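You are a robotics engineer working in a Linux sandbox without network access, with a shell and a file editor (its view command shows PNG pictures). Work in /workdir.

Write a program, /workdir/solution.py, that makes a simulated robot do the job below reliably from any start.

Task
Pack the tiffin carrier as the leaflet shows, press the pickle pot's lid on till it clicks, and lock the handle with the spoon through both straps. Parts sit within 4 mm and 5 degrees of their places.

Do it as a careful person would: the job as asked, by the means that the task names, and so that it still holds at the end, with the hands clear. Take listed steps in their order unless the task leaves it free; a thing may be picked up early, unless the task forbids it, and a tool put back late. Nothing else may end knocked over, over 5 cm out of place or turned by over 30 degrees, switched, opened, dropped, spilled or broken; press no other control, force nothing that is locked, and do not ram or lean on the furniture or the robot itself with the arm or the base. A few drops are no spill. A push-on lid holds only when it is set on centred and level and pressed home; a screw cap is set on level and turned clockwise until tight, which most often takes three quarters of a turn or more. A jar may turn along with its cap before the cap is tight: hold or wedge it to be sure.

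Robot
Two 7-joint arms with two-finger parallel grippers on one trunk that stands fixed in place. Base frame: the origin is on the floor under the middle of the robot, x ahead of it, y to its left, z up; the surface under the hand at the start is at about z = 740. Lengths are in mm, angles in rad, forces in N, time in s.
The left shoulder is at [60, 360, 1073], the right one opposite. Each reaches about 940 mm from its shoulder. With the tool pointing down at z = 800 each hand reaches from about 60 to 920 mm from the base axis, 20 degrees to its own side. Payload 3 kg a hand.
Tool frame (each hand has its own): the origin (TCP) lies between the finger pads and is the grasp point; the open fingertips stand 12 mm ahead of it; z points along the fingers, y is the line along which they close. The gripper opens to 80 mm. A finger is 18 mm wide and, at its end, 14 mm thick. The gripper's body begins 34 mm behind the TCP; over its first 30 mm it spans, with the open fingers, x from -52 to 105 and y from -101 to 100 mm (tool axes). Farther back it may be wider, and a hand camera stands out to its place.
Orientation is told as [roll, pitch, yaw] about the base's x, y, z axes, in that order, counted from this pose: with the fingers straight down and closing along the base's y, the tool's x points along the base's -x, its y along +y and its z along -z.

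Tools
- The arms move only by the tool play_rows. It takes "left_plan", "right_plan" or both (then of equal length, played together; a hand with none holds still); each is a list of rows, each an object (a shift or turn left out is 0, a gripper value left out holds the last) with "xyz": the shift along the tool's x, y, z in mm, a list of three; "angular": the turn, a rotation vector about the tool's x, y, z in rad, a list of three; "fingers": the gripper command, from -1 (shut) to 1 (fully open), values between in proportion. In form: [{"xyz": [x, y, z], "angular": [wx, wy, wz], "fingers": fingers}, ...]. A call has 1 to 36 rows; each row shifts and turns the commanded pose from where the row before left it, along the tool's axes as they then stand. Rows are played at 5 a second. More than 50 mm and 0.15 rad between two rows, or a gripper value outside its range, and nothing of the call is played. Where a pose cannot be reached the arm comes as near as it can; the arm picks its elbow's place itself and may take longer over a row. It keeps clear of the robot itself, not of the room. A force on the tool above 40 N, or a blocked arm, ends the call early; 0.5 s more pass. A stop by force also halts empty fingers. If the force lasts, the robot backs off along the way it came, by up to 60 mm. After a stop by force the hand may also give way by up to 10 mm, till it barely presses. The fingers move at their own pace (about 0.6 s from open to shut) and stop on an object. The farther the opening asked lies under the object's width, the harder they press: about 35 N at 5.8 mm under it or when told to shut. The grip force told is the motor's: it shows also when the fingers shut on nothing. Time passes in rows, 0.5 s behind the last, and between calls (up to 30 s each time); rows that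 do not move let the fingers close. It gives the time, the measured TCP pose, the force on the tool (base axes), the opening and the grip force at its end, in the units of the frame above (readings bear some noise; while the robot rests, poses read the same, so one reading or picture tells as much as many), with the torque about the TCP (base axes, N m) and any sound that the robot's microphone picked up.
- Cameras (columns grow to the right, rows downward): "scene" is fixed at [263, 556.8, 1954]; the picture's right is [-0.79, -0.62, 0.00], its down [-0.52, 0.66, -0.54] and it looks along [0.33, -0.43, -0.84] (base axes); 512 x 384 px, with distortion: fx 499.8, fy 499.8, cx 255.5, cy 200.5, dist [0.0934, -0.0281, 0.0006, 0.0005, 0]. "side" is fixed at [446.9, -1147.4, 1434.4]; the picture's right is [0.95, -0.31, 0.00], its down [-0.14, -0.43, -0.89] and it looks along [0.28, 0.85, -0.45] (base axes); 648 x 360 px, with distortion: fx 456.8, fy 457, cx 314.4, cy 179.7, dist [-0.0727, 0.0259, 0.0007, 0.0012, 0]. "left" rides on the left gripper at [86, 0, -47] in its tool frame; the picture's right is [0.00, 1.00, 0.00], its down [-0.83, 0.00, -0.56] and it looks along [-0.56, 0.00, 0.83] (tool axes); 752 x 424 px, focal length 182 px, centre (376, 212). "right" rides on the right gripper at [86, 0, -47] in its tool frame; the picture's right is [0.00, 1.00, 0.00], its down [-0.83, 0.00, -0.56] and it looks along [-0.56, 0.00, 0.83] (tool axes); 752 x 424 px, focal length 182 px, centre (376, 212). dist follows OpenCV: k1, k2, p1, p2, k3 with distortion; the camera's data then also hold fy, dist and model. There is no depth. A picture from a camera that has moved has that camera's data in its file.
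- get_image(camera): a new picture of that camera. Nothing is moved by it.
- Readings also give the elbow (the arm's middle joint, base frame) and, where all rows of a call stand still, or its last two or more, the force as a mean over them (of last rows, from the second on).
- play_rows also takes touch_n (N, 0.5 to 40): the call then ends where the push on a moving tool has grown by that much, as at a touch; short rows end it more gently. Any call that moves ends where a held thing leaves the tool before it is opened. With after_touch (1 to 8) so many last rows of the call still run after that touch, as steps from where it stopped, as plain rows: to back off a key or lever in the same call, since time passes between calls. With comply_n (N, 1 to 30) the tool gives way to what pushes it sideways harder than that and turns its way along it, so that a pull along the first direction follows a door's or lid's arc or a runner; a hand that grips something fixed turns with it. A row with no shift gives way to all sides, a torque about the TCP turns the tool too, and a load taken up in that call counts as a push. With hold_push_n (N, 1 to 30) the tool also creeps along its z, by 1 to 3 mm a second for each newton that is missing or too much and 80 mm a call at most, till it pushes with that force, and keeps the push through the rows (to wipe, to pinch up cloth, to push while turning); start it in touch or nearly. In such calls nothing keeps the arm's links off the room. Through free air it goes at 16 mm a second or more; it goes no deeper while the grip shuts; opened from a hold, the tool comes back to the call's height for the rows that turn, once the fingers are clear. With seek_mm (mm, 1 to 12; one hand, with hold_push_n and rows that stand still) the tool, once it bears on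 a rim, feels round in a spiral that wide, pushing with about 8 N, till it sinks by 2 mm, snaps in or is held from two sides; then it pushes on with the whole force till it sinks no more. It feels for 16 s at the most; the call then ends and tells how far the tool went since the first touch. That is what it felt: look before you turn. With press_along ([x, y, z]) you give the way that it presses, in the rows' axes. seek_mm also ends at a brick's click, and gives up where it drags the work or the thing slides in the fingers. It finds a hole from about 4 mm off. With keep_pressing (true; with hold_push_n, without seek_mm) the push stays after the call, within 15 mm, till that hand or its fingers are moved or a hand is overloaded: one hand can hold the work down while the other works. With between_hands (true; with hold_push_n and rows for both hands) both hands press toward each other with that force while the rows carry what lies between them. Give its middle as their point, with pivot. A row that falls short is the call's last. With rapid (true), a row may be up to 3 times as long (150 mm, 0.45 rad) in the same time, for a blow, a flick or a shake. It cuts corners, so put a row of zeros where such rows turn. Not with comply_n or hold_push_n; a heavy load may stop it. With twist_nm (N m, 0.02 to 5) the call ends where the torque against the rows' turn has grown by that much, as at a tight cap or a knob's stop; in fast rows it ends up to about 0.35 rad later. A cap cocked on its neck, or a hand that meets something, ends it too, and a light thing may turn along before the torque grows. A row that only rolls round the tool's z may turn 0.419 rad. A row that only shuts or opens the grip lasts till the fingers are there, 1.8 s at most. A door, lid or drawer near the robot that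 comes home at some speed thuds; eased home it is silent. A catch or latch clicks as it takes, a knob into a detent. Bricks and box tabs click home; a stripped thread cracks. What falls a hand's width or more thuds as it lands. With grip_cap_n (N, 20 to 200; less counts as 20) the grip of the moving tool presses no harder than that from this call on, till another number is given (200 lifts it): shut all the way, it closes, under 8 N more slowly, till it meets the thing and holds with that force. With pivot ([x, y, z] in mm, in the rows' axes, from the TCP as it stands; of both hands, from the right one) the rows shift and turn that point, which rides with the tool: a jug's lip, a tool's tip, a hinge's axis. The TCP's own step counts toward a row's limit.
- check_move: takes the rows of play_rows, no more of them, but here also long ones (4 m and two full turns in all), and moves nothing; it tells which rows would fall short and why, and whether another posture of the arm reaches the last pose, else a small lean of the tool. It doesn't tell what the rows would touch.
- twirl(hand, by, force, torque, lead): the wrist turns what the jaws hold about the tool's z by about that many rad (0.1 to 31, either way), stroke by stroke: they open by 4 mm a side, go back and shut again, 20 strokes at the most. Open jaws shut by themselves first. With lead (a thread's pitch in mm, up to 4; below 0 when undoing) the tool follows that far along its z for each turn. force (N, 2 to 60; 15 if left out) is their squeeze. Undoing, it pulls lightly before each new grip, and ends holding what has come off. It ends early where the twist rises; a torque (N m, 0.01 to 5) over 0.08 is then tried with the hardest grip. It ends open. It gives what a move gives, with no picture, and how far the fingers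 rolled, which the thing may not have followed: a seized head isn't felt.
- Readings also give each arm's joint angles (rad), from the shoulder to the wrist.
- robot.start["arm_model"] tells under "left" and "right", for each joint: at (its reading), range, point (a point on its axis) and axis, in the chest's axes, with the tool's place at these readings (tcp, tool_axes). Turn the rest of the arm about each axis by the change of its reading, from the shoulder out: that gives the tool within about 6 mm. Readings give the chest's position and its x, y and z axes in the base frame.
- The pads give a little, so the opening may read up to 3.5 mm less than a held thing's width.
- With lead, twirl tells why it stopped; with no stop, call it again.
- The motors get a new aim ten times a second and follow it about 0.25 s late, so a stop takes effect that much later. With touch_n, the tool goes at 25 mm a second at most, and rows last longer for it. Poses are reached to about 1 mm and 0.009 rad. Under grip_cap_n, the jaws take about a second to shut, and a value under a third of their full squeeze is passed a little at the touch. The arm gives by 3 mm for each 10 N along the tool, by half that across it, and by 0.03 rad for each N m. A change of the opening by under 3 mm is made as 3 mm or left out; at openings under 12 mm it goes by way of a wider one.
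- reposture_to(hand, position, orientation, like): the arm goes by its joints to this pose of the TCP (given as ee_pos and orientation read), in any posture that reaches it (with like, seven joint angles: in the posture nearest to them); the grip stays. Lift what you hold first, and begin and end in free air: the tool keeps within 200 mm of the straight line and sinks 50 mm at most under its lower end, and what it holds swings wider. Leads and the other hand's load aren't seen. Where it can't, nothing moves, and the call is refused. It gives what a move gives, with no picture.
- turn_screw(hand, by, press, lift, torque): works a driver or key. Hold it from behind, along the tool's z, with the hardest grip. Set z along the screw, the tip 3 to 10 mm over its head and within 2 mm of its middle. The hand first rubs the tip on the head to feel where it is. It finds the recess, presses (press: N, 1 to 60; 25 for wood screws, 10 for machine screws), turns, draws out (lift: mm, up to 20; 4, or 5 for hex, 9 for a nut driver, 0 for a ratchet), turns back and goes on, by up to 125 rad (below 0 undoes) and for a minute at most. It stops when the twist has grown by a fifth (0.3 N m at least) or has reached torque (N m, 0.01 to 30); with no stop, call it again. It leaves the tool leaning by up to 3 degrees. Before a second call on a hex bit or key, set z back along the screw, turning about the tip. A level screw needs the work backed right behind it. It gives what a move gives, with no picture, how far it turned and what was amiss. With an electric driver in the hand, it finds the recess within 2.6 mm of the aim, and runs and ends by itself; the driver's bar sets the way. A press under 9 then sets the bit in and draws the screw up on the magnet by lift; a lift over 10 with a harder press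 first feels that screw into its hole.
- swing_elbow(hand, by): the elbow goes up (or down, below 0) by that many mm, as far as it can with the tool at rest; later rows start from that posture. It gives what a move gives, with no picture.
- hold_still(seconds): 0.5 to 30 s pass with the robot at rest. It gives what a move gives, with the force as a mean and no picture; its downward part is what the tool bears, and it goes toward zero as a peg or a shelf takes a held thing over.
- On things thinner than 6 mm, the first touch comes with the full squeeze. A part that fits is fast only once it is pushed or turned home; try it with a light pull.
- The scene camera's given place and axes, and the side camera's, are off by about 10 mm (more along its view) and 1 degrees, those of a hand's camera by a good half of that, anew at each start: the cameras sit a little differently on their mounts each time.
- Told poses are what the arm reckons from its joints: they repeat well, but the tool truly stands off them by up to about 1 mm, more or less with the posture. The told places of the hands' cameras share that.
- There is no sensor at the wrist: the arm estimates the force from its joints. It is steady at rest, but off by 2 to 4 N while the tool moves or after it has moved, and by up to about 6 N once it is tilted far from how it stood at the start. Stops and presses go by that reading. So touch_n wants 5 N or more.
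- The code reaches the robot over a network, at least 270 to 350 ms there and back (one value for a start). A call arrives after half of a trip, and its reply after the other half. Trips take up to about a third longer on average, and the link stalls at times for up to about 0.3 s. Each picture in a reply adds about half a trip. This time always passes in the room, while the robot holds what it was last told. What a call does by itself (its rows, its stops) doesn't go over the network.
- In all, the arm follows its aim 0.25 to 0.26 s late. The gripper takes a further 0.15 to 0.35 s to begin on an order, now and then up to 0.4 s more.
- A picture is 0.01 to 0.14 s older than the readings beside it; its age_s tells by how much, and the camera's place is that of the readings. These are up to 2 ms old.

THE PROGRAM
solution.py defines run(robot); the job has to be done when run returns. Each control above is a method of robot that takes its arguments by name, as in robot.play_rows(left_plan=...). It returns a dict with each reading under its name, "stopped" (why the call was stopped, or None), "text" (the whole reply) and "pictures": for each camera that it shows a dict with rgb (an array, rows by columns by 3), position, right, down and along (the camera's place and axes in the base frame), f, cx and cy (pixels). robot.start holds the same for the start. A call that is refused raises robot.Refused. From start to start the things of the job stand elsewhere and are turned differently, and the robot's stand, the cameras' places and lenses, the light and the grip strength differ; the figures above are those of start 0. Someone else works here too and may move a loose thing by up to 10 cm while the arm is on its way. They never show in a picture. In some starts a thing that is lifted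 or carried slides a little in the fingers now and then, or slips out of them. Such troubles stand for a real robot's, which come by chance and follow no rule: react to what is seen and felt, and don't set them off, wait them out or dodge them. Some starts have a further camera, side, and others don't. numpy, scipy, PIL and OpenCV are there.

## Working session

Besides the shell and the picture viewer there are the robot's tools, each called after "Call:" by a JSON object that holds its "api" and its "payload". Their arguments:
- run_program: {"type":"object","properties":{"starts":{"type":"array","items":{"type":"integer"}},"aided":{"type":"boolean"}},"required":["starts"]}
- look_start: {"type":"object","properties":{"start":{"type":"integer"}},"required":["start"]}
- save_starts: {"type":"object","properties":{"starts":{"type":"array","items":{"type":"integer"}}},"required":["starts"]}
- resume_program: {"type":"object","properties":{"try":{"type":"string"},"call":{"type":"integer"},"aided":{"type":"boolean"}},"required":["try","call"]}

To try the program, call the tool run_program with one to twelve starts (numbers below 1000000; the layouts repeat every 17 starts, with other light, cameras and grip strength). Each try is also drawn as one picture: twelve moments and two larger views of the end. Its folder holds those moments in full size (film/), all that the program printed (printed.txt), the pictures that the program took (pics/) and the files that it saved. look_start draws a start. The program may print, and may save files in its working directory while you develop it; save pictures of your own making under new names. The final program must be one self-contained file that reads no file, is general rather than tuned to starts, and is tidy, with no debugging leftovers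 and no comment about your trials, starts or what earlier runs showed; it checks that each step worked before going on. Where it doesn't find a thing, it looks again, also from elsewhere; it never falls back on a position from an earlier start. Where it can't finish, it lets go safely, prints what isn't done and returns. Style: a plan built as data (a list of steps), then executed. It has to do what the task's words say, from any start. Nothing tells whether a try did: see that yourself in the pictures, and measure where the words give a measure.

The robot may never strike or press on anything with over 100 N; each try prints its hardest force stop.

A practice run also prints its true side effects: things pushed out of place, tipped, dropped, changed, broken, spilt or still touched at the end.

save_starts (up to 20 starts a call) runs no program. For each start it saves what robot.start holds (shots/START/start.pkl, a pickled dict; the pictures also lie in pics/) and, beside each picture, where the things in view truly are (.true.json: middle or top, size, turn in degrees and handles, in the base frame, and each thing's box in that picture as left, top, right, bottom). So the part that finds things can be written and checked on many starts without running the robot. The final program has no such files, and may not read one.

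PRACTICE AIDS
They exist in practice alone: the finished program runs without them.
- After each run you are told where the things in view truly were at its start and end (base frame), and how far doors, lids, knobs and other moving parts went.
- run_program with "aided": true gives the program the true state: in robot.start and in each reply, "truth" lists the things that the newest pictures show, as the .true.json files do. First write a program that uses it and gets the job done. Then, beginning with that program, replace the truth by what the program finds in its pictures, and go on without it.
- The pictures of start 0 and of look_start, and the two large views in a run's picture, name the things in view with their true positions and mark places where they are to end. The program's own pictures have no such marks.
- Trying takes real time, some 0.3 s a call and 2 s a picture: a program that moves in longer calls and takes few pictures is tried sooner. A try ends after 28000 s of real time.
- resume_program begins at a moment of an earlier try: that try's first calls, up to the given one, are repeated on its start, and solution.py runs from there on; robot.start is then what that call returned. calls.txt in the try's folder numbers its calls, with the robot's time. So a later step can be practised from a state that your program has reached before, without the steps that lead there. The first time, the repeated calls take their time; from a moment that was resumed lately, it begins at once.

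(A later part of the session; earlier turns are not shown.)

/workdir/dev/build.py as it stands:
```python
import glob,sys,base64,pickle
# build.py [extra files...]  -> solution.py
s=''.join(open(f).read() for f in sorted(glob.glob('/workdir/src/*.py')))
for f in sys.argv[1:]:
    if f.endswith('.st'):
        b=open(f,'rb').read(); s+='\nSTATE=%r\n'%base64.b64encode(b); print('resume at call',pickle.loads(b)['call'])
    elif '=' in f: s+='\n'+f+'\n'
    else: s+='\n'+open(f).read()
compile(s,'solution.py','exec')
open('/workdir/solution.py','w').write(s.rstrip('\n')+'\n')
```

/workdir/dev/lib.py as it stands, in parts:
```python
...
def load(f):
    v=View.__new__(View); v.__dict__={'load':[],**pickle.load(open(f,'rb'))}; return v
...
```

Call:
{"api": "run_program", "payload": {"starts": [400000,400001,400002,400003,400004,400005,400006,400007,400008,400009,400010,400011]}}

```text
start 400000: the program ran to its end; ended at 676 s after 435 calls; force stops 0; side effects: none; picture: runs/058_start400000/film.png
truly, at the start (base frame, mm): tiffin frame middle [730.0, 1.0, 837.0], turned -57.0 degrees; chicken rice tin middle [658.0, 214.0, 766.0], turned -37.0 degrees; curry tin middle [790.0, -207.0, 766.0], turned 178.0 degrees; salad tin middle [919.0, 189.0, 766.0], turned -147.0 degrees; pickle pot middle [846.0, 370.0, 754.0], turned 6.0 degrees; tiffin lid middle [653.0, -184.0, 754.0], turned 3.0 degrees; tiffin handle middle [639.0, -367.0, 765.0], turned 53.0 degrees; tiffin spoon middle [584.0, -2.0, 759.0], turned -79.0 degrees; pickle pot lid middle [709.0, 347.0, 746.0], turned 91.0 degrees; spoon rest middle [584.0, -2.0, 749.0], turned -79.0 degrees
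truly, at the end (base frame, mm): tiffin frame middle [668.0, 63.0, 837.0], turned -110.0 degrees; chicken rice tin middle [668.0, 63.0, 770.0], turned -96.0 degrees; curry tin middle [668.0, 63.0, 816.0], turned -160.0 degrees; salad tin middle [667.0, 63.0, 862.0], turned -85.0 degrees; pickle pot middle [667.0, 63.0, 860.0], turned -64.0 degrees; tiffin lid middle [667.0, 63.0, 896.0], turned 13.0 degrees; tiffin handle middle [668.0, 63.0, 935.0], turned 71.0 degrees; tiffin spoon middle [664.0, 51.0, 915.0], turned -110.0 degrees; pickle pot lid middle [667.0, 63.0, 872.0], turned 21.0 degrees
Trying to set the curry tin on the rice tin: the curry tin is not where it was.
The tiffin carrier is packed and locked.

start 400001: the program ran to its end; ended at 679 s after 457 calls; force stops 0; side effects: none; picture: runs/058_start400001/film.png
truly, at the start (base frame, mm): tiffin frame middle [809.0, 120.0, 837.0], turned -46.0 degrees; chicken rice tin middle [626.0, 280.0, 766.0], turned 94.0 degrees; curry tin middle [907.0, -106.0, 766.0], turned -104.0 degrees; salad tin middle [952.0, 286.0, 766.0], turned -91.0 degrees; pickle pot middle [776.0, 446.0, 754.0], turned 22.0 degrees; tiffin lid middle [670.0, -316.0, 754.0], turned 147.0 degrees; tiffin handle middle [815.0, -334.0, 765.0], turned -65.0 degrees; tiffin spoon middle [669.0, -93.0, 759.0], turned -93.0 degrees; pickle pot lid middle [679.0, 439.0, 746.0], turned -140.0 degrees; spoon rest middle [669.0, -93.0, 749.0], turned -93.0 degrees
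truly, at the end (base frame, mm): tiffin frame middle [648.0, 84.0, 837.0], turned -111.0 degrees; chicken rice tin middle [649.0, 83.0, 770.0], turned -7.0 degrees; curry tin middle [649.0, 84.0, 816.0], turned -123.0 degrees; salad tin middle [649.0, 84.0, 862.0], turned 32.0 degrees; pickle pot middle [649.0, 84.0, 860.0], turned -58.0 degrees; tiffin lid middle [648.0, 84.0, 896.0], turned 176.0 degrees; tiffin handle middle [647.0, 83.0, 935.0], turned -111.0 degrees; tiffin spoon middle [644.0, 73.0, 915.0], turned -111.0 degrees; pickle pot lid middle [649.0, 84.0, 872.0], turned 139.0 degrees
Trying to slip the handle over both straps: the handle is not where it was.
The tiffin carrier is packed and locked.

start 400002: the program ran to its end; ended at 581 s after 368 calls; force stops 0; side effects: none; picture: runs/058_start400002/film.png
truly, at the start (base frame, mm): tiffin frame middle [749.0, 50.0, 837.0], turned 66.0 degrees; chicken rice tin middle [634.0, 248.0, 766.0], turned 124.0 degrees; curry tin middle [797.0, -173.0, 766.0], turned 77.0 degrees; salad tin middle [829.0, 277.0, 766.0], turned -107.0 degrees; pickle pot middle [602.0, 460.0, 754.0], turned 25.0 degrees; tiffin lid middle [629.0, -179.0, 754.0], turned -63.0 degrees; tiffin handle middle [728.0, -387.0, 765.0], turned 34.0 degrees; tiffin spoon middle [586.0, 28.0, 759.0], turned -119.0 degrees; pickle pot lid middle [801.0, 435.0, 746.0], turned 59.0 degrees; spoon rest middle [586.0, 28.0, 749.0], turned -119.0 degrees
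truly, at the end (base frame, mm): tiffin frame middle [749.0, 50.0, 837.0], turned 66.0 degrees; chicken rice tin middle [750.0, 50.0, 770.0], turned 31.0 degrees; curry tin middle [749.0, 50.0, 816.0], turned 113.0 degrees; salad tin middle [750.0, 49.0, 862.0], turned 179.0 degrees; pickle pot middle [750.0, 49.0, 860.0], turned -59.0 degrees; tiffin lid middle [750.0, 49.0, 896.0], turned -37.0 degrees; tiffin handle middle [750.0, 49.0, 935.0], turned 66.0 degrees; tiffin spoon middle [744.0, 38.0, 915.0], turned -114.0 degrees
The tiffin carrier is packed and locked.

start 400003: the program ran to its end; ended at 714 s after 437 calls; force stops 0; side effects: none; picture: runs/058_start400003/film.png
truly, at the start (base frame, mm): tiffin frame middle [756.0, 14.0, 837.0], turned 147.0 degrees; chicken rice tin middle [676.0, 271.0, 766.0], turned 82.0 degrees; curry tin middle [807.0, -190.0, 766.0], turned 98.0 degrees; salad tin middle [838.0, 246.0, 766.0], turned -13.0 degrees; pickle pot middle [695.0, 158.0, 754.0], turned -98.0 degrees; tiffin lid middle [639.0, -206.0, 754.0], turned 158.0 degrees; tiffin handle middle [679.0, -446.0, 765.0], turned 130.0 degrees; tiffin spoon middle [599.0, 66.0, 759.0], turned -70.0 degrees; pickle pot lid middle [819.0, 363.0, 746.0], turned 119.0 degrees; spoon rest middle [599.0, 66.0, 749.0], turned -70.0 degrees
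truly, at the end (base frame, mm): tiffin frame middle [783.0, 77.0, 837.0], turned 88.0 degrees; chicken rice tin middle [783.0, 76.0, 770.0], turned 1.0 degrees; curry tin middle [785.0, 77.0, 816.0], turned 168.0 degrees; salad tin middle [786.0, 77.0, 862.0], turned -48.0 degrees; pickle pot middle [785.0, 77.0, 860.0], turned -141.0 degrees; tiffin lid middle [786.0, 77.0, 896.0], turned -124.0 degrees; tiffin handle middle [784.0, 76.0, 935.0], turned -91.0 degrees; tiffin spoon middle [782.0, 65.0, 915.0], turned -91.0 degrees; pickle pot lid middle [785.0, 77.0, 872.0], turned 67.0 degrees
Trying to stand the frame where both hands reach it: the frame is not where it was.
The tiffin carrier is packed and locked.

start 400004: the program ran to its end; ended at 733 s after 466 calls; force stops 0; side effects: none; picture: runs/058_start400004/film.png
truly, at the start (base frame, mm): tiffin frame middle [819.0, 104.0, 837.0], turned 45.0 degrees; chicken rice tin middle [639.0, 364.0, 766.0], turned 105.0 degrees; curry tin middle [750.0, -137.0, 766.0], turned 176.0 degrees; salad tin middle [806.0, 282.0, 766.0], turned -103.0 degrees; pickle pot middle [741.0, 516.0, 754.0], turned -30.0 degrees; tiffin lid middle [595.0, -100.0, 754.0], turned 118.0 degrees; tiffin handle middle [812.0, -325.0, 765.0], turned 60.0 degrees; tiffin spoon middle [559.0, 169.0, 759.0], turned -85.0 degrees; pickle pot lid middle [676.0, 205.0, 746.0], turned -98.0 degrees; spoon rest middle [559.0, 169.0, 749.0], turned -85.0 degrees
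truly, at the end (base frame, mm): tiffin frame middle [737.0, 94.0, 837.0], turned 71.0 degrees; chicken rice tin middle [738.0, 94.0, 770.0], turned 6.0 degrees; curry tin middle [737.0, 94.0, 816.0], turned -134.0 degrees; salad tin middle [737.0, 94.0, 862.0], turned -159.0 degrees; pickle pot middle [738.0, 94.0, 860.0], turned -123.0 degrees; tiffin lid middle [737.0, 94.0, 896.0], turned 85.0 degrees; tiffin handle middle [737.0, 95.0, 935.0], turned 70.0 degrees; tiffin spoon middle [733.0, 83.0, 915.0], turned -110.0 degrees; pickle pot lid middle [738.0, 94.0, 872.0], turned -139.0 degrees
Trying to set the curry tin on the rice tin: a move ended early (stopped in row 9 (right hand): the held thing left the tool; the commanded pose is now the measured one).
Trying to set the pickle pot in the salad tin: a move ended early (stopped in row 11 (left hand): the held thing left the tool; the commanded pose is now the measured one).
Trying to set the pickle pot in the salad tin: the pickle pot is not where it was.
The tiffin carrier is packed and locked.

start 400005: the program ran to its end; ended at 664 s after 403 calls; force stops 0; side effects: none; picture: runs/058_start400005/film.png
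truly, at the start (base frame, mm): tiffin frame middle [787.0, 135.0, 837.0], turned 98.0 degrees; chicken rice tin middle [631.0, 233.0, 766.0], turned -170.0 degrees; curry tin middle [830.0, -80.0, 766.0], turned -32.0 degrees; salad tin middle [916.0, 312.0, 766.0], turned -8.0 degrees; pickle pot middle [825.0, 440.0, 754.0], turned -177.0 degrees; tiffin lid middle [654.0, -221.0, 754.0], turned 119.0 degrees; tiffin handle middle [760.0, -416.0, 765.0], turned 136.0 degrees; tiffin spoon middle [585.0, 27.0, 759.0], turned -110.0 degrees; pickle pot lid middle [580.0, 385.0, 746.0], turned 40.0 degrees; spoon rest middle [585.0, 27.0, 749.0], turned -110.0 degrees
truly, at the end (base frame, mm): tiffin frame middle [702.0, 99.0, 837.0], turned 69.0 degrees; chicken rice tin middle [702.0, 98.0, 770.0], turned 100.0 degrees; curry tin middle [702.0, 98.0, 816.0], turned -63.0 degrees; salad tin middle [702.0, 98.0, 862.0], turned 24.0 degrees; pickle pot middle [703.0, 98.0, 860.0], turned 103.0 degrees; tiffin lid middle [703.0, 98.0, 896.0], turned -40.0 degrees; tiffin handle middle [703.0, 98.0, 935.0], turned -111.0 degrees; tiffin spoon middle [697.0, 87.0, 915.0], turned -110.0 degrees; pickle pot lid middle [703.0, 98.0, 872.0], turned -30.0 degrees
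Trying to stand the frame where both hands reach it: the frame is not where it was.
The tiffin carrier is packed and locked.

start 400006: the program ran to its end; ended at 818 s after 511 calls; force stops 0; side effects: none; picture: runs/058_start400006/film.png
truly, at the start (base frame, mm): tiffin frame middle [764.0, -53.0, 837.0], turned -90.0 degrees; chicken rice tin middle [609.0, 244.0, 766.0], turned -124.0 degrees; curry tin middle [813.0, -251.0, 766.0], turned -47.0 degrees; salad tin middle [826.0, 257.0, 766.0], turned 142.0 degrees; pickle pot middle [557.0, 31.0, 754.0], turned -70.0 degrees; tiffin lid middle [607.0, -173.0, 754.0], turned -103.0 degrees; tiffin handle middle [653.0, -474.0, 765.0], turned 177.0 degrees; tiffin spoon middle [635.0, 37.0, 759.0], turned -99.0 degrees; pickle pot lid middle [759.0, 123.0, 746.0], turned 161.0 degrees; spoon rest middle [635.0, 37.0, 749.0], turned -99.0 degrees
truly, at the end (base frame, mm): tiffin frame middle [777.0, -16.0, 837.0], turned -110.0 degrees; chicken rice tin middle [777.0, -16.0, 770.0], turned 147.0 degrees; curry tin middle [776.0, -15.0, 816.0], turned 13.0 degrees; salad tin middle [776.0, -17.0, 862.0], turned 61.0 degrees; pickle pot middle [777.0, -16.0, 860.0], turned -73.0 degrees; tiffin lid middle [776.0, -16.0, 896.0], turned -72.0 degrees; tiffin handle middle [777.0, -18.0, 935.0], turned -111.0 degrees; tiffin spoon middle [773.0, -27.0, 915.0], turned -110.0 degrees; pickle pot lid middle [777.0, -16.0, 872.0], turned -41.0 degrees
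Trying to lay the pot's lid on the pot: the pot lid is not seated.
Trying to lay the pot's lid on the pot: the pot lid is not where it was.
Trying to lay the tiffin lid on the salad tin: the frame is not where it was.
Trying to lock the handle with the spoon through both straps: the spoon is not where it was.
Trying to lock the handle with the spoon through both straps: the spoon is not where it was.
The tiffin carrier is packed and locked.

start 400007: the program ran to its end; ended at 680 s after 444 calls; force stops 0; side effects: none; picture: runs/058_start400007/film.png
truly, at the start (base frame, mm): tiffin frame middle [821.0, 43.0, 837.0], turned 77.0 degrees; chicken rice tin middle [640.0, 180.0, 766.0], turned 146.0 degrees; curry tin middle [826.0, -179.0, 766.0], turned 94.0 degrees; salad tin middle [812.0, 226.0, 766.0], turned 110.0 degrees; pickle pot middle [782.0, 368.0, 754.0], turned -38.0 degrees; tiffin lid middle [656.0, -232.0, 754.0], turned 160.0 degrees; tiffin handle middle [709.0, -449.0, 765.0], turned 90.0 degrees; tiffin spoon middle [587.0, -40.0, 759.0], turned -108.0 degrees; pickle pot lid middle [626.0, 357.0, 746.0], turned -163.0 degrees; spoon rest middle [587.0, -40.0, 749.0], turned -108.0 degrees
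truly, at the end (base frame, mm): tiffin frame middle [727.0, 70.0, 837.0], turned 69.0 degrees; chicken rice tin middle [728.0, 70.0, 770.0], turned 59.0 degrees; curry tin middle [727.0, 70.0, 816.0], turned 129.0 degrees; salad tin middle [726.0, 70.0, 862.0], turned 69.0 degrees; pickle pot middle [727.0, 71.0, 860.0], turned -93.0 degrees; tiffin lid middle [727.0, 71.0, 896.0], turned 1.0 degrees; tiffin handle middle [726.0, 71.0, 935.0], turned 69.0 degrees; tiffin spoon middle [722.0, 59.0, 915.0], turned -110.0 degrees; pickle pot lid middle [727.0, 71.0, 872.0], turned 126.0 degrees
Trying to set the curry tin on the rice tin: a move ended early (stopped in row 5 (right hand): the held thing left the tool; the commanded pose is now the measured one).
Trying to set the pickle pot in the salad tin: a move ended early (stopped in row 12 (left hand): the held thing left the tool; the commanded pose is now the measured one).
Trying to lay the tiffin lid on the salad tin: the tiffin lid is not where it was.
The tiffin carrier is packed and locked.

start 400008: the program ran to its end; ended at 843 s after 532 calls; force stops 0; side effects: none; picture: runs/058_start400008/film.png
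truly, at the start (base frame, mm): tiffin frame middle [821.0, 177.0, 837.0], turned -79.0 degrees; chicken rice tin middle [641.0, 311.0, 766.0], turned -82.0 degrees; curry tin middle [793.0, 0.0, 766.0], turned -52.0 degrees; salad tin middle [812.0, 340.0, 766.0], turned 67.0 degrees; pickle pot middle [604.0, 440.0, 754.0], turned 58.0 degrees; tiffin lid middle [620.0, -98.0, 754.0], turned -94.0 degrees; tiffin handle middle [763.0, -252.0, 765.0], turned -110.0 degrees; tiffin spoon middle [628.0, 125.0, 759.0], turned -87.0 degrees; pickle pot lid middle [650.0, 546.0, 746.0], turned -90.0 degrees; spoon rest middle [628.0, 125.0, 749.0], turned -87.0 degrees
truly, at the end (base frame, mm): tiffin frame middle [724.0, 192.0, 837.0], turned -111.0 degrees; chicken rice tin middle [725.0, 192.0, 770.0], turned 168.0 degrees; curry tin middle [725.0, 192.0, 816.0], turned 123.0 degrees; salad tin middle [724.0, 191.0, 862.0], turned -23.0 degrees; pickle pot middle [724.0, 191.0, 860.0], turned 78.0 degrees; tiffin lid middle [724.0, 191.0, 896.0], turned -24.0 degrees; tiffin handle middle [724.0, 192.0, 935.0], turned 69.0 degrees; tiffin spoon middle [719.0, 180.0, 915.0], turned -110.0 degrees; pickle pot lid middle [724.0, 191.0, 872.0], turned -10.0 degrees
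Trying to set the salad tin on the curry tin: a move ended early (stopped in row 7 (left hand): the held thing left the tool; the commanded pose is now the measured one).
Trying to lay the pot's lid on the pot: a move ended early (stopped in row 13 (left hand): the held thing left the tool; the commanded pose is now the measured one).
The tiffin carrier is packed and locked.

start 400009: the program ran to its end; ended at 634 s after 411 calls; force stops 0; side effects: none; picture: runs/058_start400009/film.png
truly, at the start (base frame, mm): tiffin frame middle [725.0, 10.0, 837.0], turned -107.0 degrees; chicken rice tin middle [670.0, 251.0, 766.0], turned 92.0 degrees; curry tin middle [812.0, -325.0, 766.0], turned -49.0 degrees; salad tin middle [832.0, 256.0, 766.0], turned 94.0 degrees; pickle pot middle [581.0, 403.0, 754.0], turned -144.0 degrees; tiffin lid middle [598.0, -190.0, 754.0], turned -91.0 degrees; tiffin handle middle [621.0, -305.0, 765.0], turned -11.0 degrees; tiffin spoon middle [582.0, 4.0, 759.0], turned -92.0 degrees; pickle pot lid middle [839.0, 378.0, 746.0], turned 11.0 degrees; spoon rest middle [582.0, 4.0, 749.0], turned -92.0 degrees
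truly, at the end (base frame, mm): tiffin frame middle [681.0, 58.0, 837.0], turned -110.0 degrees; chicken rice tin middle [681.0, 57.0, 770.0], turned 5.0 degrees; curry tin middle [682.0, 58.0, 816.0], turned 10.0 degrees; salad tin middle [682.0, 58.0, 862.0], turned -7.0 degrees; pickle pot middle [681.0, 58.0, 860.0], turned 146.0 degrees; tiffin lid middle [682.0, 58.0, 896.0], turned -91.0 degrees; tiffin handle middle [681.0, 58.0, 935.0], turned 69.0 degrees; tiffin spoon middle [676.0, 46.0, 915.0], turned -110.0 degrees; pickle pot lid middle [681.0, 58.0, 872.0], turned 85.0 degrees
Trying to lay the tiffin lid on the salad tin: a move ended early (stopped in row 6 (right hand): the held thing left the tool; the commanded pose is now the measured one).
The tiffin carrier is packed and locked.

start 400010: the program ran to its end; ended at 585 s after 384 calls; force stops 0; side effects: none; picture: runs/058_start400010/film.png
truly, at the start (base frame, mm): tiffin frame middle [831.0, -1.0, 837.0], turned -177.0 degrees; chicken rice tin middle [651.0, 153.0, 766.0], turned -88.0 degrees; curry tin middle [831.0, -208.0, 766.0], turned 103.0 degrees; salad tin middle [846.0, 207.0, 766.0], turned 78.0 degrees; pickle pot middle [746.0, 353.0, 754.0], turned 118.0 degrees; tiffin lid middle [661.0, -288.0, 754.0], turned -31.0 degrees; tiffin handle middle [830.0, -376.0, 765.0], turned 74.0 degrees; tiffin spoon middle [653.0, -28.0, 759.0], turned -75.0 degrees; pickle pot lid middle [656.0, 379.0, 746.0], turned -33.0 degrees; spoon rest middle [653.0, -28.0, 749.0], turned -75.0 degrees
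truly, at the end (base frame, mm): tiffin frame middle [733.0, 41.0, 837.0], turned -111.0 degrees; chicken rice tin middle [733.0, 41.0, 770.0], turned -89.0 degrees; curry tin middle [733.0, 41.0, 816.0], turned 122.0 degrees; salad tin middle [734.0, 41.0, 862.0], turned 37.0 degrees; pickle pot middle [734.0, 41.0, 860.0], turned 45.0 degrees; tiffin lid middle [735.0, 40.0, 896.0], turned 168.0 degrees; tiffin handle middle [734.0, 41.0, 935.0], turned 68.0 degrees; tiffin spoon middle [730.0, 28.0, 915.0], turned -111.0 degrees; pickle pot lid middle [734.0, 41.0, 872.0], turned -104.0 degrees
The tiffin carrier is packed and locked.

start 400011: the program ran to its end; ended at 569 s after 381 calls; force stops 0; side effects: none; picture: runs/058_start400011/film.png
truly, at the start (base frame, mm): tiffin frame middle [814.0, 30.0, 837.0], turned 44.0 degrees; chicken rice tin middle [664.0, 269.0, 766.0], turned -92.0 degrees; curry tin middle [808.0, -133.0, 766.0], turned 179.0 degrees; salad tin middle [825.0, 257.0, 766.0], turned -179.0 degrees; pickle pot middle [683.0, 490.0, 754.0], turned -124.0 degrees; tiffin lid middle [612.0, -159.0, 754.0], turned -90.0 degrees; tiffin handle middle [720.0, -372.0, 765.0], turned -80.0 degrees; tiffin spoon middle [605.0, 94.0, 759.0], turned -110.0 degrees; pickle pot lid middle [589.0, 429.0, 746.0], turned -44.0 degrees; spoon rest middle [605.0, 94.0, 749.0], turned -110.0 degrees
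truly, at the end (base frame, mm): tiffin frame middle [725.0, 85.0, 837.0], turned 70.0 degrees; chicken rice tin middle [726.0, 85.0, 770.0], turned 158.0 degrees; curry tin middle [725.0, 85.0, 816.0], turned -151.0 degrees; salad tin middle [726.0, 84.0, 862.0], turned 132.0 degrees; pickle pot middle [726.0, 84.0, 860.0], turned 160.0 degrees; tiffin lid middle [726.0, 84.0, 896.0], turned -116.0 degrees; tiffin handle middle [726.0, 84.0, 935.0], turned 70.0 degrees; tiffin spoon middle [722.0, 73.0, 915.0], turned -111.0 degrees; pickle pot lid middle [726.0, 84.0, 872.0], turned -124.0 degrees
The tiffin carrier is packed and locked.
```

View /workdir/runs/058_start400002/film.png

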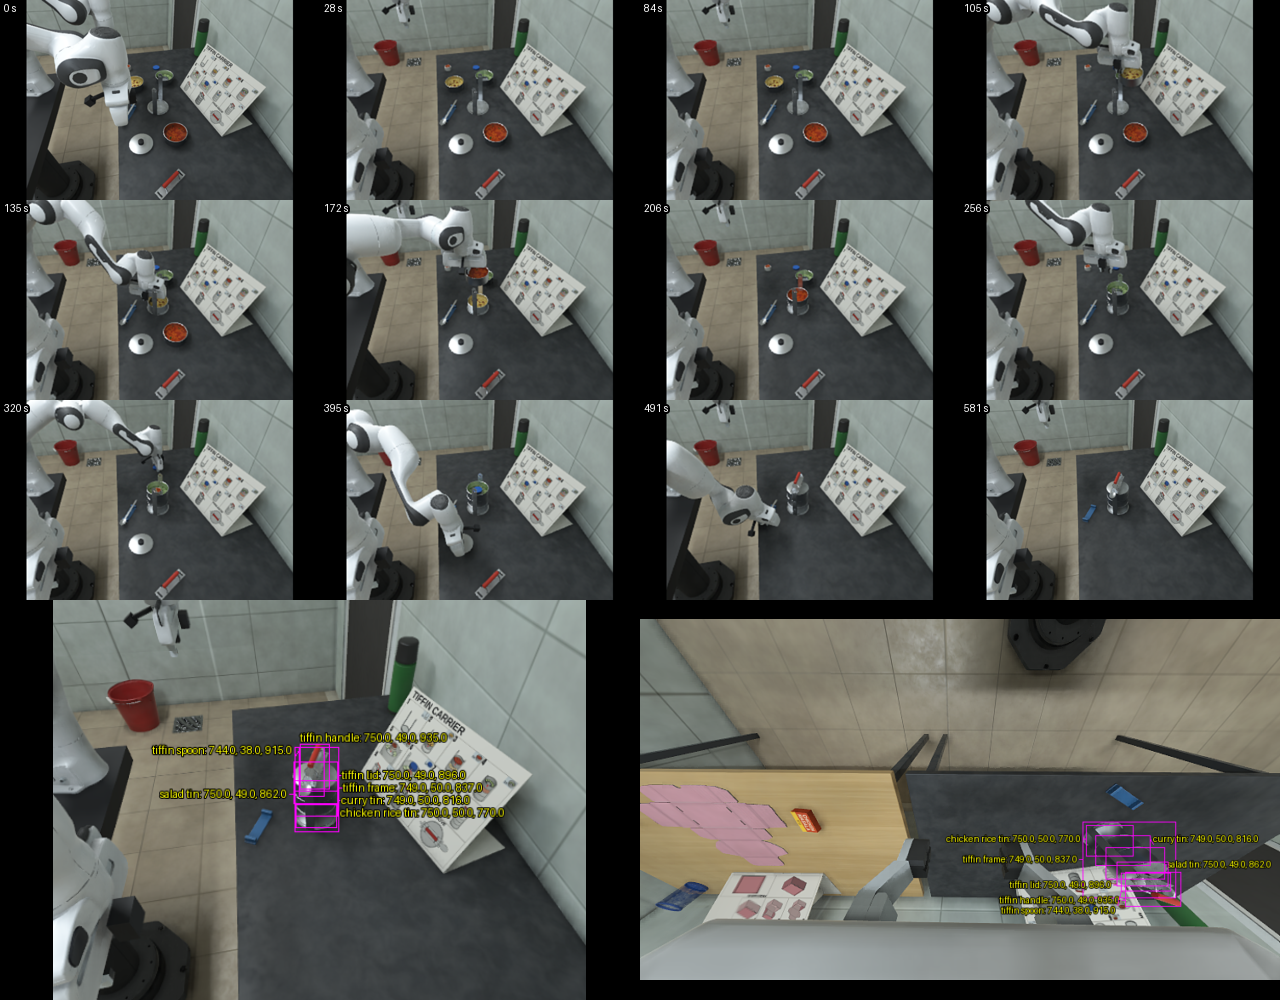

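```bash
cd /workdir && ls runs/058_start400002 runs/058_start400002/film; ls runs/058_start400002/pics | wc -l; ls runs/058_start400002/pics | tail -5; cat dev/show.py
```

```text
runs/058_start400002:
calls.txt
film
film.png
pics
printed.txt
solution.py

runs/058_start400002/film:
00_0s.png
01_28s.png
02_84s.png
03_105s.png
04_135s.png
05_172s.png
06_206s.png
07_256s.png
08_320s.png
09_395s.png
10_491s.png
11_581s.png
322
400_left.png
406_right.json
406_right.png
408_right.json
408_right.png
exec(open('/workdir/dev/lib.py').read())
def draw(v,edges,k=2,box=None,col=(0,255,0)):
    x0,y0,x1,y1=box or (0,0,752,424)
    im=cv2.resize(v.rgb[y0:y1,x0:x1,::-1],None,fx=k,fy=k,interpolation=cv2.INTER_CUBIC)
    for e in edges:
        uv=v.project(e.points); uv=uv[np.isfinite(uv).all(1)]
        for q in uv:
            q=((q-(x0,y0)+.5)*k-.5).round().astype(int)
            if 0<=q[0]<im.shape[1]-1 and 0<=q[1]<im.shape[0]-1: im[q[1]:q[1]+1+(k>3),q[0]:q[0]+1+(k>3)]=col
    return np.ascontiguousarray(im[::-1,::-1])
def ol(outline,v,P): return [e.at(P) for e in outline(carry(inverse(P),v.eye))]
def G(run,n): return load(glob.glob(f'/workdir/runs/{run}*/{n:02d}_*.pkl')[0])
import re
def views_of(run):
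    """(number, tag, part name, view) for a run of x2"""
    txt=open(f'/workdir/runs/{run}/log.txt').read()
    marks=[(int(m.group(2)),m.group(1)) for m in re.finditer(r'===== (.*?) (?:left|right) lean .*\[(\d+)\]',txt)]
    out=[]
    for f in glob.glob(f'/workdir/runs/{run}/[0-9]*_*.pkl'):
        n,tag=f.split('/')[-1][:-4].split('_'); n=int(n)
        out.append((n,tag,[p for k,p in marks if k<n][-1],f))
    return sorted(out)
def frame_truth(run):
    txt=open(f'/workdir/runs/{run}/log.txt').read()
    m=re.search(r'base .*TRUE c\[(.*?), (.*?), 837.0\] z.*yaw(.*?) tilt',txt)
    return upright((float(m.group(1)),float(m.group(2)),740),rad(float(m.group(3))))
def around(v,p,w,h):
    c=v.project(np.asarray(p,float)).round().astype(int); x0=int(np.clip(c[0]-w//2,0,752-w)); y0=int(np.clip(c[1]-h//2,0,424-h))
    return (x0,y0,x0+w,y0+h)
BYNAME={p.name:p for p in [FRAME,LEAFLET]+CONTENTS}
class Run:
    def __init__(s,name):
        s.dir=sorted(glob.glob(f'/workdir/runs/{name}*'))[0]; d=pickle.load(open(s.dir+'/meta.pk','rb')); s.meta=d['META']; s.fits=d['FITS']; s.mounts=d['mounts']; s.told=d.get('told',{})
        fs=sorted((f[:-5] for f in glob.glob(s.dir+'/pics/*.json') if '000_' not in f and 'true' not in f),key=lambda f:int(f.split('/')[-1].split('_')[0])); s.files=dict(zip(sorted(s.meta)[::-1],fs[::-1]))
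    def view(s,call):
        m=s.meta[call]; f=s.files[call]
        pic=json.load(open(f+'.json')); pic['rgb']=cv2.imread(f+'.png')[:,:,::-1]
        v=View(pic,s.mounts[m['arm']],m['opening'],s.told.get(m['arm'],NOMINAL_MOUNT)); v.call=call; v.meta=m; return v
    def fit(s,call,who=None): return [f for f in s.fits if f[0]==call and who in(None,f[1])][0]
class Clean:
    """A run without tracing: its pictures and the calibration made anew from them."""
    def __init__(s,name):
        s.dir='/workdir/runs/'+name
        fs=[f[:-5] for f in glob.glob(s.dir+'/pics/*.json') if '000_' not in f and 'true' not in f]
        s.files=dict(sorted((int(f.split('/')[-1].split('_')[0]),f) for f in fs)); s.mounts={}
        for a in('left','right'):
            s.mounts[a]=NOMINAL_MOUNT; s.mounts[a]=calibrate_mount([s.view(n) for n,f in s.files.items() if f.endswith(a)][:6],0.25)
    def view(s,n,opening=80.0):
        f=s.files[n]; pic=json.load(open(f+'.json')); pic['rgb']=cv2.imread(f+'.png')[:,:,::-1]
        v=View(pic,s.mounts[f.split('_')[-1]],opening); v.arm=f.split('_')[-1]; return v
```

```bash
cd /workdir && cat > /tmp/ends.py <<'E'
import glob,cv2,json,numpy as np,re
def files(d): return sorted((f for f in glob.glob(d+'/pics/*.png') if '000_' not in f),key=lambda f:int(f.split('/')[-1].split('_')[0]))
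def crop(f,p,w=190,h=150,k=1.7):
    j=json.load(open(f[:-4]+'.json')); d=np.array(p)-j['position']
    z=d@np.array(j['along']); u=d@np.array(j['right'])/z*j['f']+j['cx']; v=d@np.array(j['down'])/z*j['f']+j['cy']
    im=cv2.imread(f); x0=int(np.clip(u-w/2,0,752-w)); y0=int(np.clip(v-h/2,0,424-h))
    return np.ascontiguousarray(cv2.resize(im[y0:y0+h,x0:x0+w],None,fx=k,fy=k,interpolation=cv2.INTER_CUBIC)[::-1,::-1])
F=[(668,63),(648,84),(749,50),(783,77),(737,94),(702,99),(777,-16),(727,70),(724,192),(681,58),(733,41),(725,85)]
t=[]
for n,c in enumerate(F):
    fs=files(f'runs/058_start{400000+n}'); im=crop(fs[-2],(*c,915),260,205,1.23); cv2.putText(im,str(400000+n),(3,14),0,.5,(0,255,255),1); t.append(im)
cv2.imwrite('view/ends058.png',np.vstack([np.hstack(t[i:i+4]) for i in (0,4,8)]))
fs=files('runs/058_start400002')
for f in fs: print(f.split('/')[-1],end=' ')
E
python3 /tmp/ends.py; echo; grep -n "" runs/058_start400002/calls.txt | sed -n 225,275p | awk '{printf "%s ",$0}'
```

```text
003_left.png 006_left.png 008_left.png 011_left.png 013_left.png 016_left.png 020_right.png 023_right.png 025_right.png 028_right.png 030_right.png 033_right.png 038_left.png 041_left.png 044_left.png 048_left.png 052_left.png 054_left.png 056_left.png 059_left.png 061_left.png 063_left.png 066_left.png 068_left.png 071_left.png 077_left.png 079_left.png 081_left.png 086_right.png 089_right.png 091_right.png 095_right.png 098_right.png 100_right.png 103_right.png 105_right.png 107_right.png 109_right.png 112_right.png 114_right.png 116_right.png 122_right.png 124_right.png 126_right.png 131_left.png 133_left.png 135_left.png 140_left.png 142_left.png 144_left.png 147_left.png 149_left.png 151_left.png 153_left.png 155_left.png 158_left.png 163_left.png 165_left.png 168_left.png 171_left.png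 173_left.png 175_left.png 180_left.png 182_left.png 184_left.png 186_left.png 189_left.png 191_left.png 193_left.png 195_left.png 197_left.png 203_left.png 205_left.png 207_left.png 210_left.png 212_left.png 215_left.png 219_left.png 221_left.png 223_left.png 225_left.png 228_left.png 230_left.png 232_left.png 234_left.png 239_left.png 241_left.png 244_left.png 248_left.png 252_left.png 255_left.png 258_left.png 260_left.png 262_left.png 264_left.png 268_left.png 270_left.png 272_left.png 277_left.png 279_left.png 281_left.png 283_left.png 285_left.png 287_left.png 289_left.png 295_left.png 297_left.png 299_left.png 303_right.png 306_right.png 308_right.png 312_right.png 314_right.png 316_right.png 318_right.png 320_right.png 322_right.png 328_right.png 330_right.png 332_right.png 335_right.png 337_right.png 339_right.png 344_right.png 346_right.png 350_left.png 352_left.png 354_left.png 355_right.png 358_left.png 361_left.png 363_left.png 364_right.png 367_left.png 369_left.png 371_left.png 372_right.png 374_right.png 375_left.png 377_right.png 378_left.png 380_right.png 381_left.png 383_right.png 384_left.png 387_right.png 388_left.png 390_right.png 391_left.png 393_right.png 394_left.png 396_right.png 397_left.png 399_right.png 400_left.png 406_right.png 408_right.png 
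225:225 377.2 s play_rows 226:226 377.5 s get_image 227:227 379.8 s play_rows 228:228 380.1 s get_image 229:229 381.4 s play_rows 230:230 381.8 s get_image 231:231 383.4 s play_rows 232:232 384.9 s play_rows 233:233 388.7 s play_rows 234:234 389.1 s get_image 235:235 390.9 s play_rows 236:236 391.2 s get_image 237:237 394.3 s play_rows 238:238 394.9 s get_image 239:239 397.1 s play_rows 240:240 398.1 s play_rows 241:241 399.8 s play_rows 242:242 400.2 s get_image 243:243 404.5 s play_rows 244:244 404.9 s get_image 245:245 406.7 s play_rows 246:246 407.1 s get_image 247:247 408.3 s play_rows 248:248 408.8 s get_image 249:249 410.5 s play_rows 250:250 410.8 s get_image 251:251 412.7 s play_rows 252:252 413.0 s get_image 253:253 415.1 s play_rows 254:254 415.4 s get_image 255:255 419.1 s play_rows 256:256 420.5 s play_rows 257:257 421.6 s play_rows 258:258 423.2 s play_rows 259:259 423.6 s get_image 260:260 425.3 s play_rows 261:261 425.6 s get_image 262:262 427.4 s play_rows 263:263 427.7 s get_image 264:264 433.2 s play_rows 265:265 435.4 s play_rows 266:266 439.1 s play_rows 267:267 439.5 s get_image 268:268 442.1 s play_rows 269:269 442.4 s get_image 270:270 445.6 s play_rows 271:271 445.9 s get_image 272:272 447.5 s play_rows 273:273 448.6 s play_rows 274:274 450.4 s play_rows 275:275 450.8 s get_image 
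```

View /workdir/view/ends058.png

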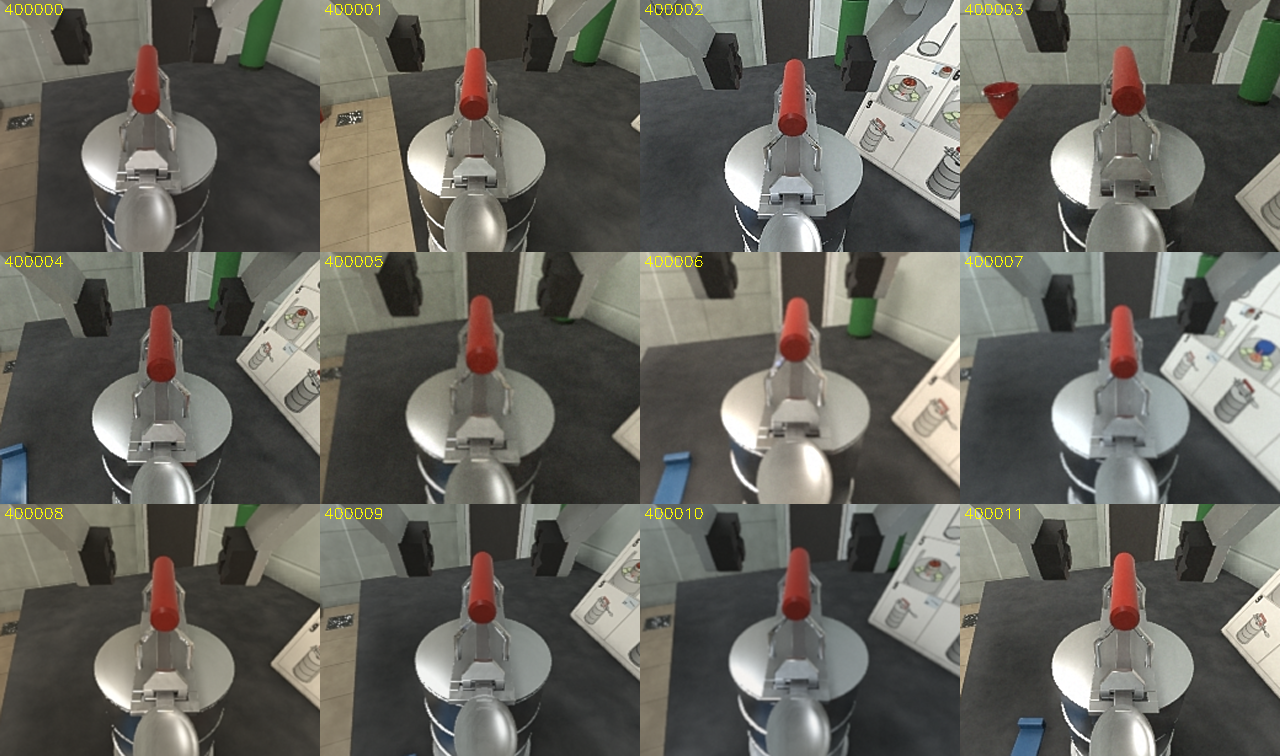

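```bash
cd /workdir && cat >> /tmp/ends.py <<'E'
t=[]
for n in (244,252,255,258,260,262,264,277):
    f=f'runs/058_start400002/pics/{n:03d}_left.png'; im=crop(f,(750,49,875),200,150,1.6); cv2.putText(im,str(n),(3,14),0,.5,(0,255,255),1); t.append(im)
cv2.imwrite('view/pot058.png',np.vstack([np.hstack(t[i:i+4]) for i in (0,4)]))
E
python3 /tmp/ends.py >/dev/null; grep -il "snap\|click" runs/058_start400002/*.txt
```

```text
(no output)
```

View /workdir/view/pot058.png

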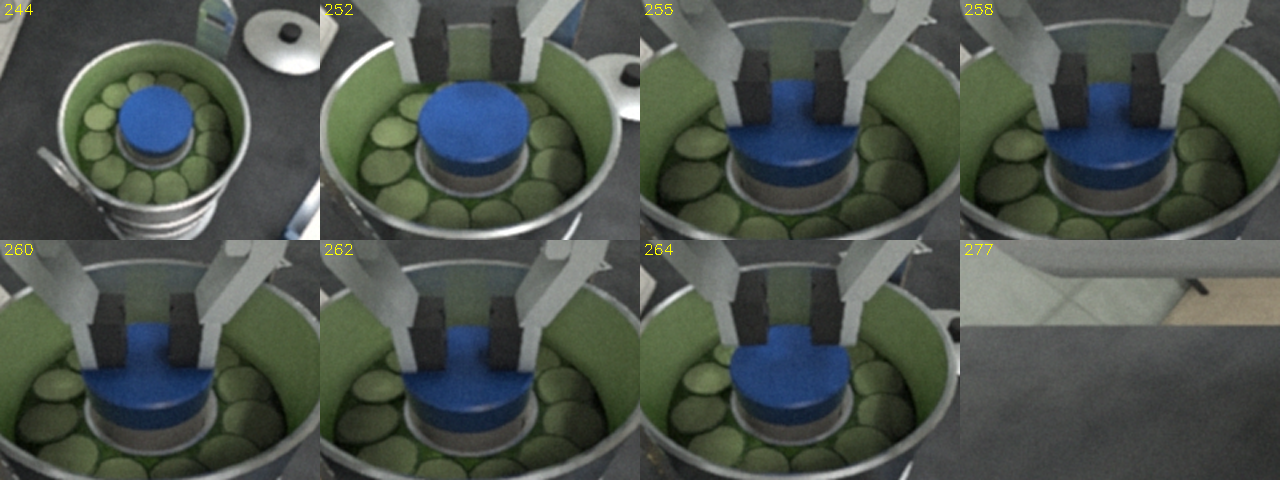

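```bash
cd /workdir && diff dev/trace.py dev/trace_quiet.py | cut -c1-160; python3 dev/build.py dev/trace_quiet.py
```

```text
90c90
<     log("TAKE",m.part.name,m.arm.name,'lean',-np.degrees(np.arcsin(m.grip[2,0])).round(),f'cost {m.cost:.1f} to',sp(m.target)); return _take(self,m)
---
>     log('TAKE',m.part.name,m.arm.name,'lean',-np.degrees(np.arcsin(m.grip[2,0])).round(),f'cost {m.cost:.1f} to',sp(m.target)); return _take(self,m)
118c118
<             for a in pk.arms[:1]: a.play([a.aim])
---
> 
```

Call:
{"api": "run_program", "payload": {"starts": [400003,400006], "aided": true}}

```text
start 400003: the program ran to its end; ended at 631 s after 405 calls; force stops 0; side effects: none; picture: runs/059_start400003/film.png
truly, at the start (base frame, mm): tiffin frame middle [756.0, 14.0, 837.0], turned 147.0 degrees; chicken rice tin middle [676.0, 271.0, 766.0], turned 82.0 degrees; curry tin middle [807.0, -190.0, 766.0], turned 98.0 degrees; salad tin middle [838.0, 246.0, 766.0], turned -13.0 degrees; pickle pot middle [695.0, 158.0, 754.0], turned -98.0 degrees; tiffin lid middle [639.0, -206.0, 754.0], turned 158.0 degrees; tiffin handle middle [679.0, -446.0, 765.0], turned 130.0 degrees; tiffin spoon middle [599.0, 66.0, 759.0], turned -70.0 degrees; pickle pot lid middle [819.0, 363.0, 746.0], turned 119.0 degrees; spoon rest middle [599.0, 66.0, 749.0], turned -70.0 degrees
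truly, at the end (base frame, mm): tiffin frame middle [780.0, 76.0, 837.0], turned 91.0 degrees; chicken rice tin middle [779.0, 75.0, 770.0], turned 7.0 degrees; curry tin middle [779.0, 75.0, 816.0], turned 170.0 degrees; salad tin middle [779.0, 75.0, 862.0], turned -46.0 degrees; pickle pot middle [778.0, 76.0, 860.0], turned -138.0 degrees; tiffin lid middle [778.0, 75.0, 896.0], turned -122.0 degrees; tiffin handle middle [780.0, 74.0, 935.0], turned -88.0 degrees; tiffin spoon middle [781.0, 62.0, 915.0], turned -89.0 degrees; pickle pot lid middle [778.0, 76.0, 872.0], turned 68.0 degrees
Trying to set the salad tin on the curry tin: a move ended early (stopped in row 4 (left hand): the held thing left the tool; the commanded pose is now the measured one).
done

start 400006: the program ran to its end; ended at 799 s after 492 calls; force stops 0; side effects: none; picture: runs/059_start400006/film.png
truly, at the start (base frame, mm): tiffin frame middle [764.0, -53.0, 837.0], turned -90.0 degrees; chicken rice tin middle [609.0, 244.0, 766.0], turned -124.0 degrees; curry tin middle [813.0, -251.0, 766.0], turned -47.0 degrees; salad tin middle [826.0, 257.0, 766.0], turned 142.0 degrees; pickle pot middle [557.0, 31.0, 754.0], turned -70.0 degrees; tiffin lid middle [607.0, -173.0, 754.0], turned -103.0 degrees; tiffin handle middle [653.0, -474.0, 765.0], turned 177.0 degrees; tiffin spoon middle [635.0, 37.0, 759.0], turned -99.0 degrees; pickle pot lid middle [759.0, 123.0, 746.0], turned 161.0 degrees; spoon rest middle [635.0, 37.0, 749.0], turned -99.0 degrees
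truly, at the end (base frame, mm): tiffin frame middle [772.0, -6.0, 837.0], turned -113.0 degrees; chicken rice tin middle [771.0, -7.0, 770.0], turned 146.0 degrees; curry tin middle [770.0, -6.0, 816.0], turned 11.0 degrees; salad tin middle [768.0, -4.0, 862.0], turned 57.0 degrees; pickle pot middle [769.0, -5.0, 860.0], turned -76.0 degrees; tiffin lid middle [768.0, -5.0, 896.0], turned -109.0 degrees; tiffin handle middle [771.0, -4.0, 935.0], turned -113.0 degrees; tiffin spoon middle [766.0, -19.0, 915.0], turned -113.0 degrees; pickle pot lid middle [769.0, -5.0, 872.0], turned -44.0 degrees
Trying to set the rice tin in the frame: the frame is not where it was.
done
```

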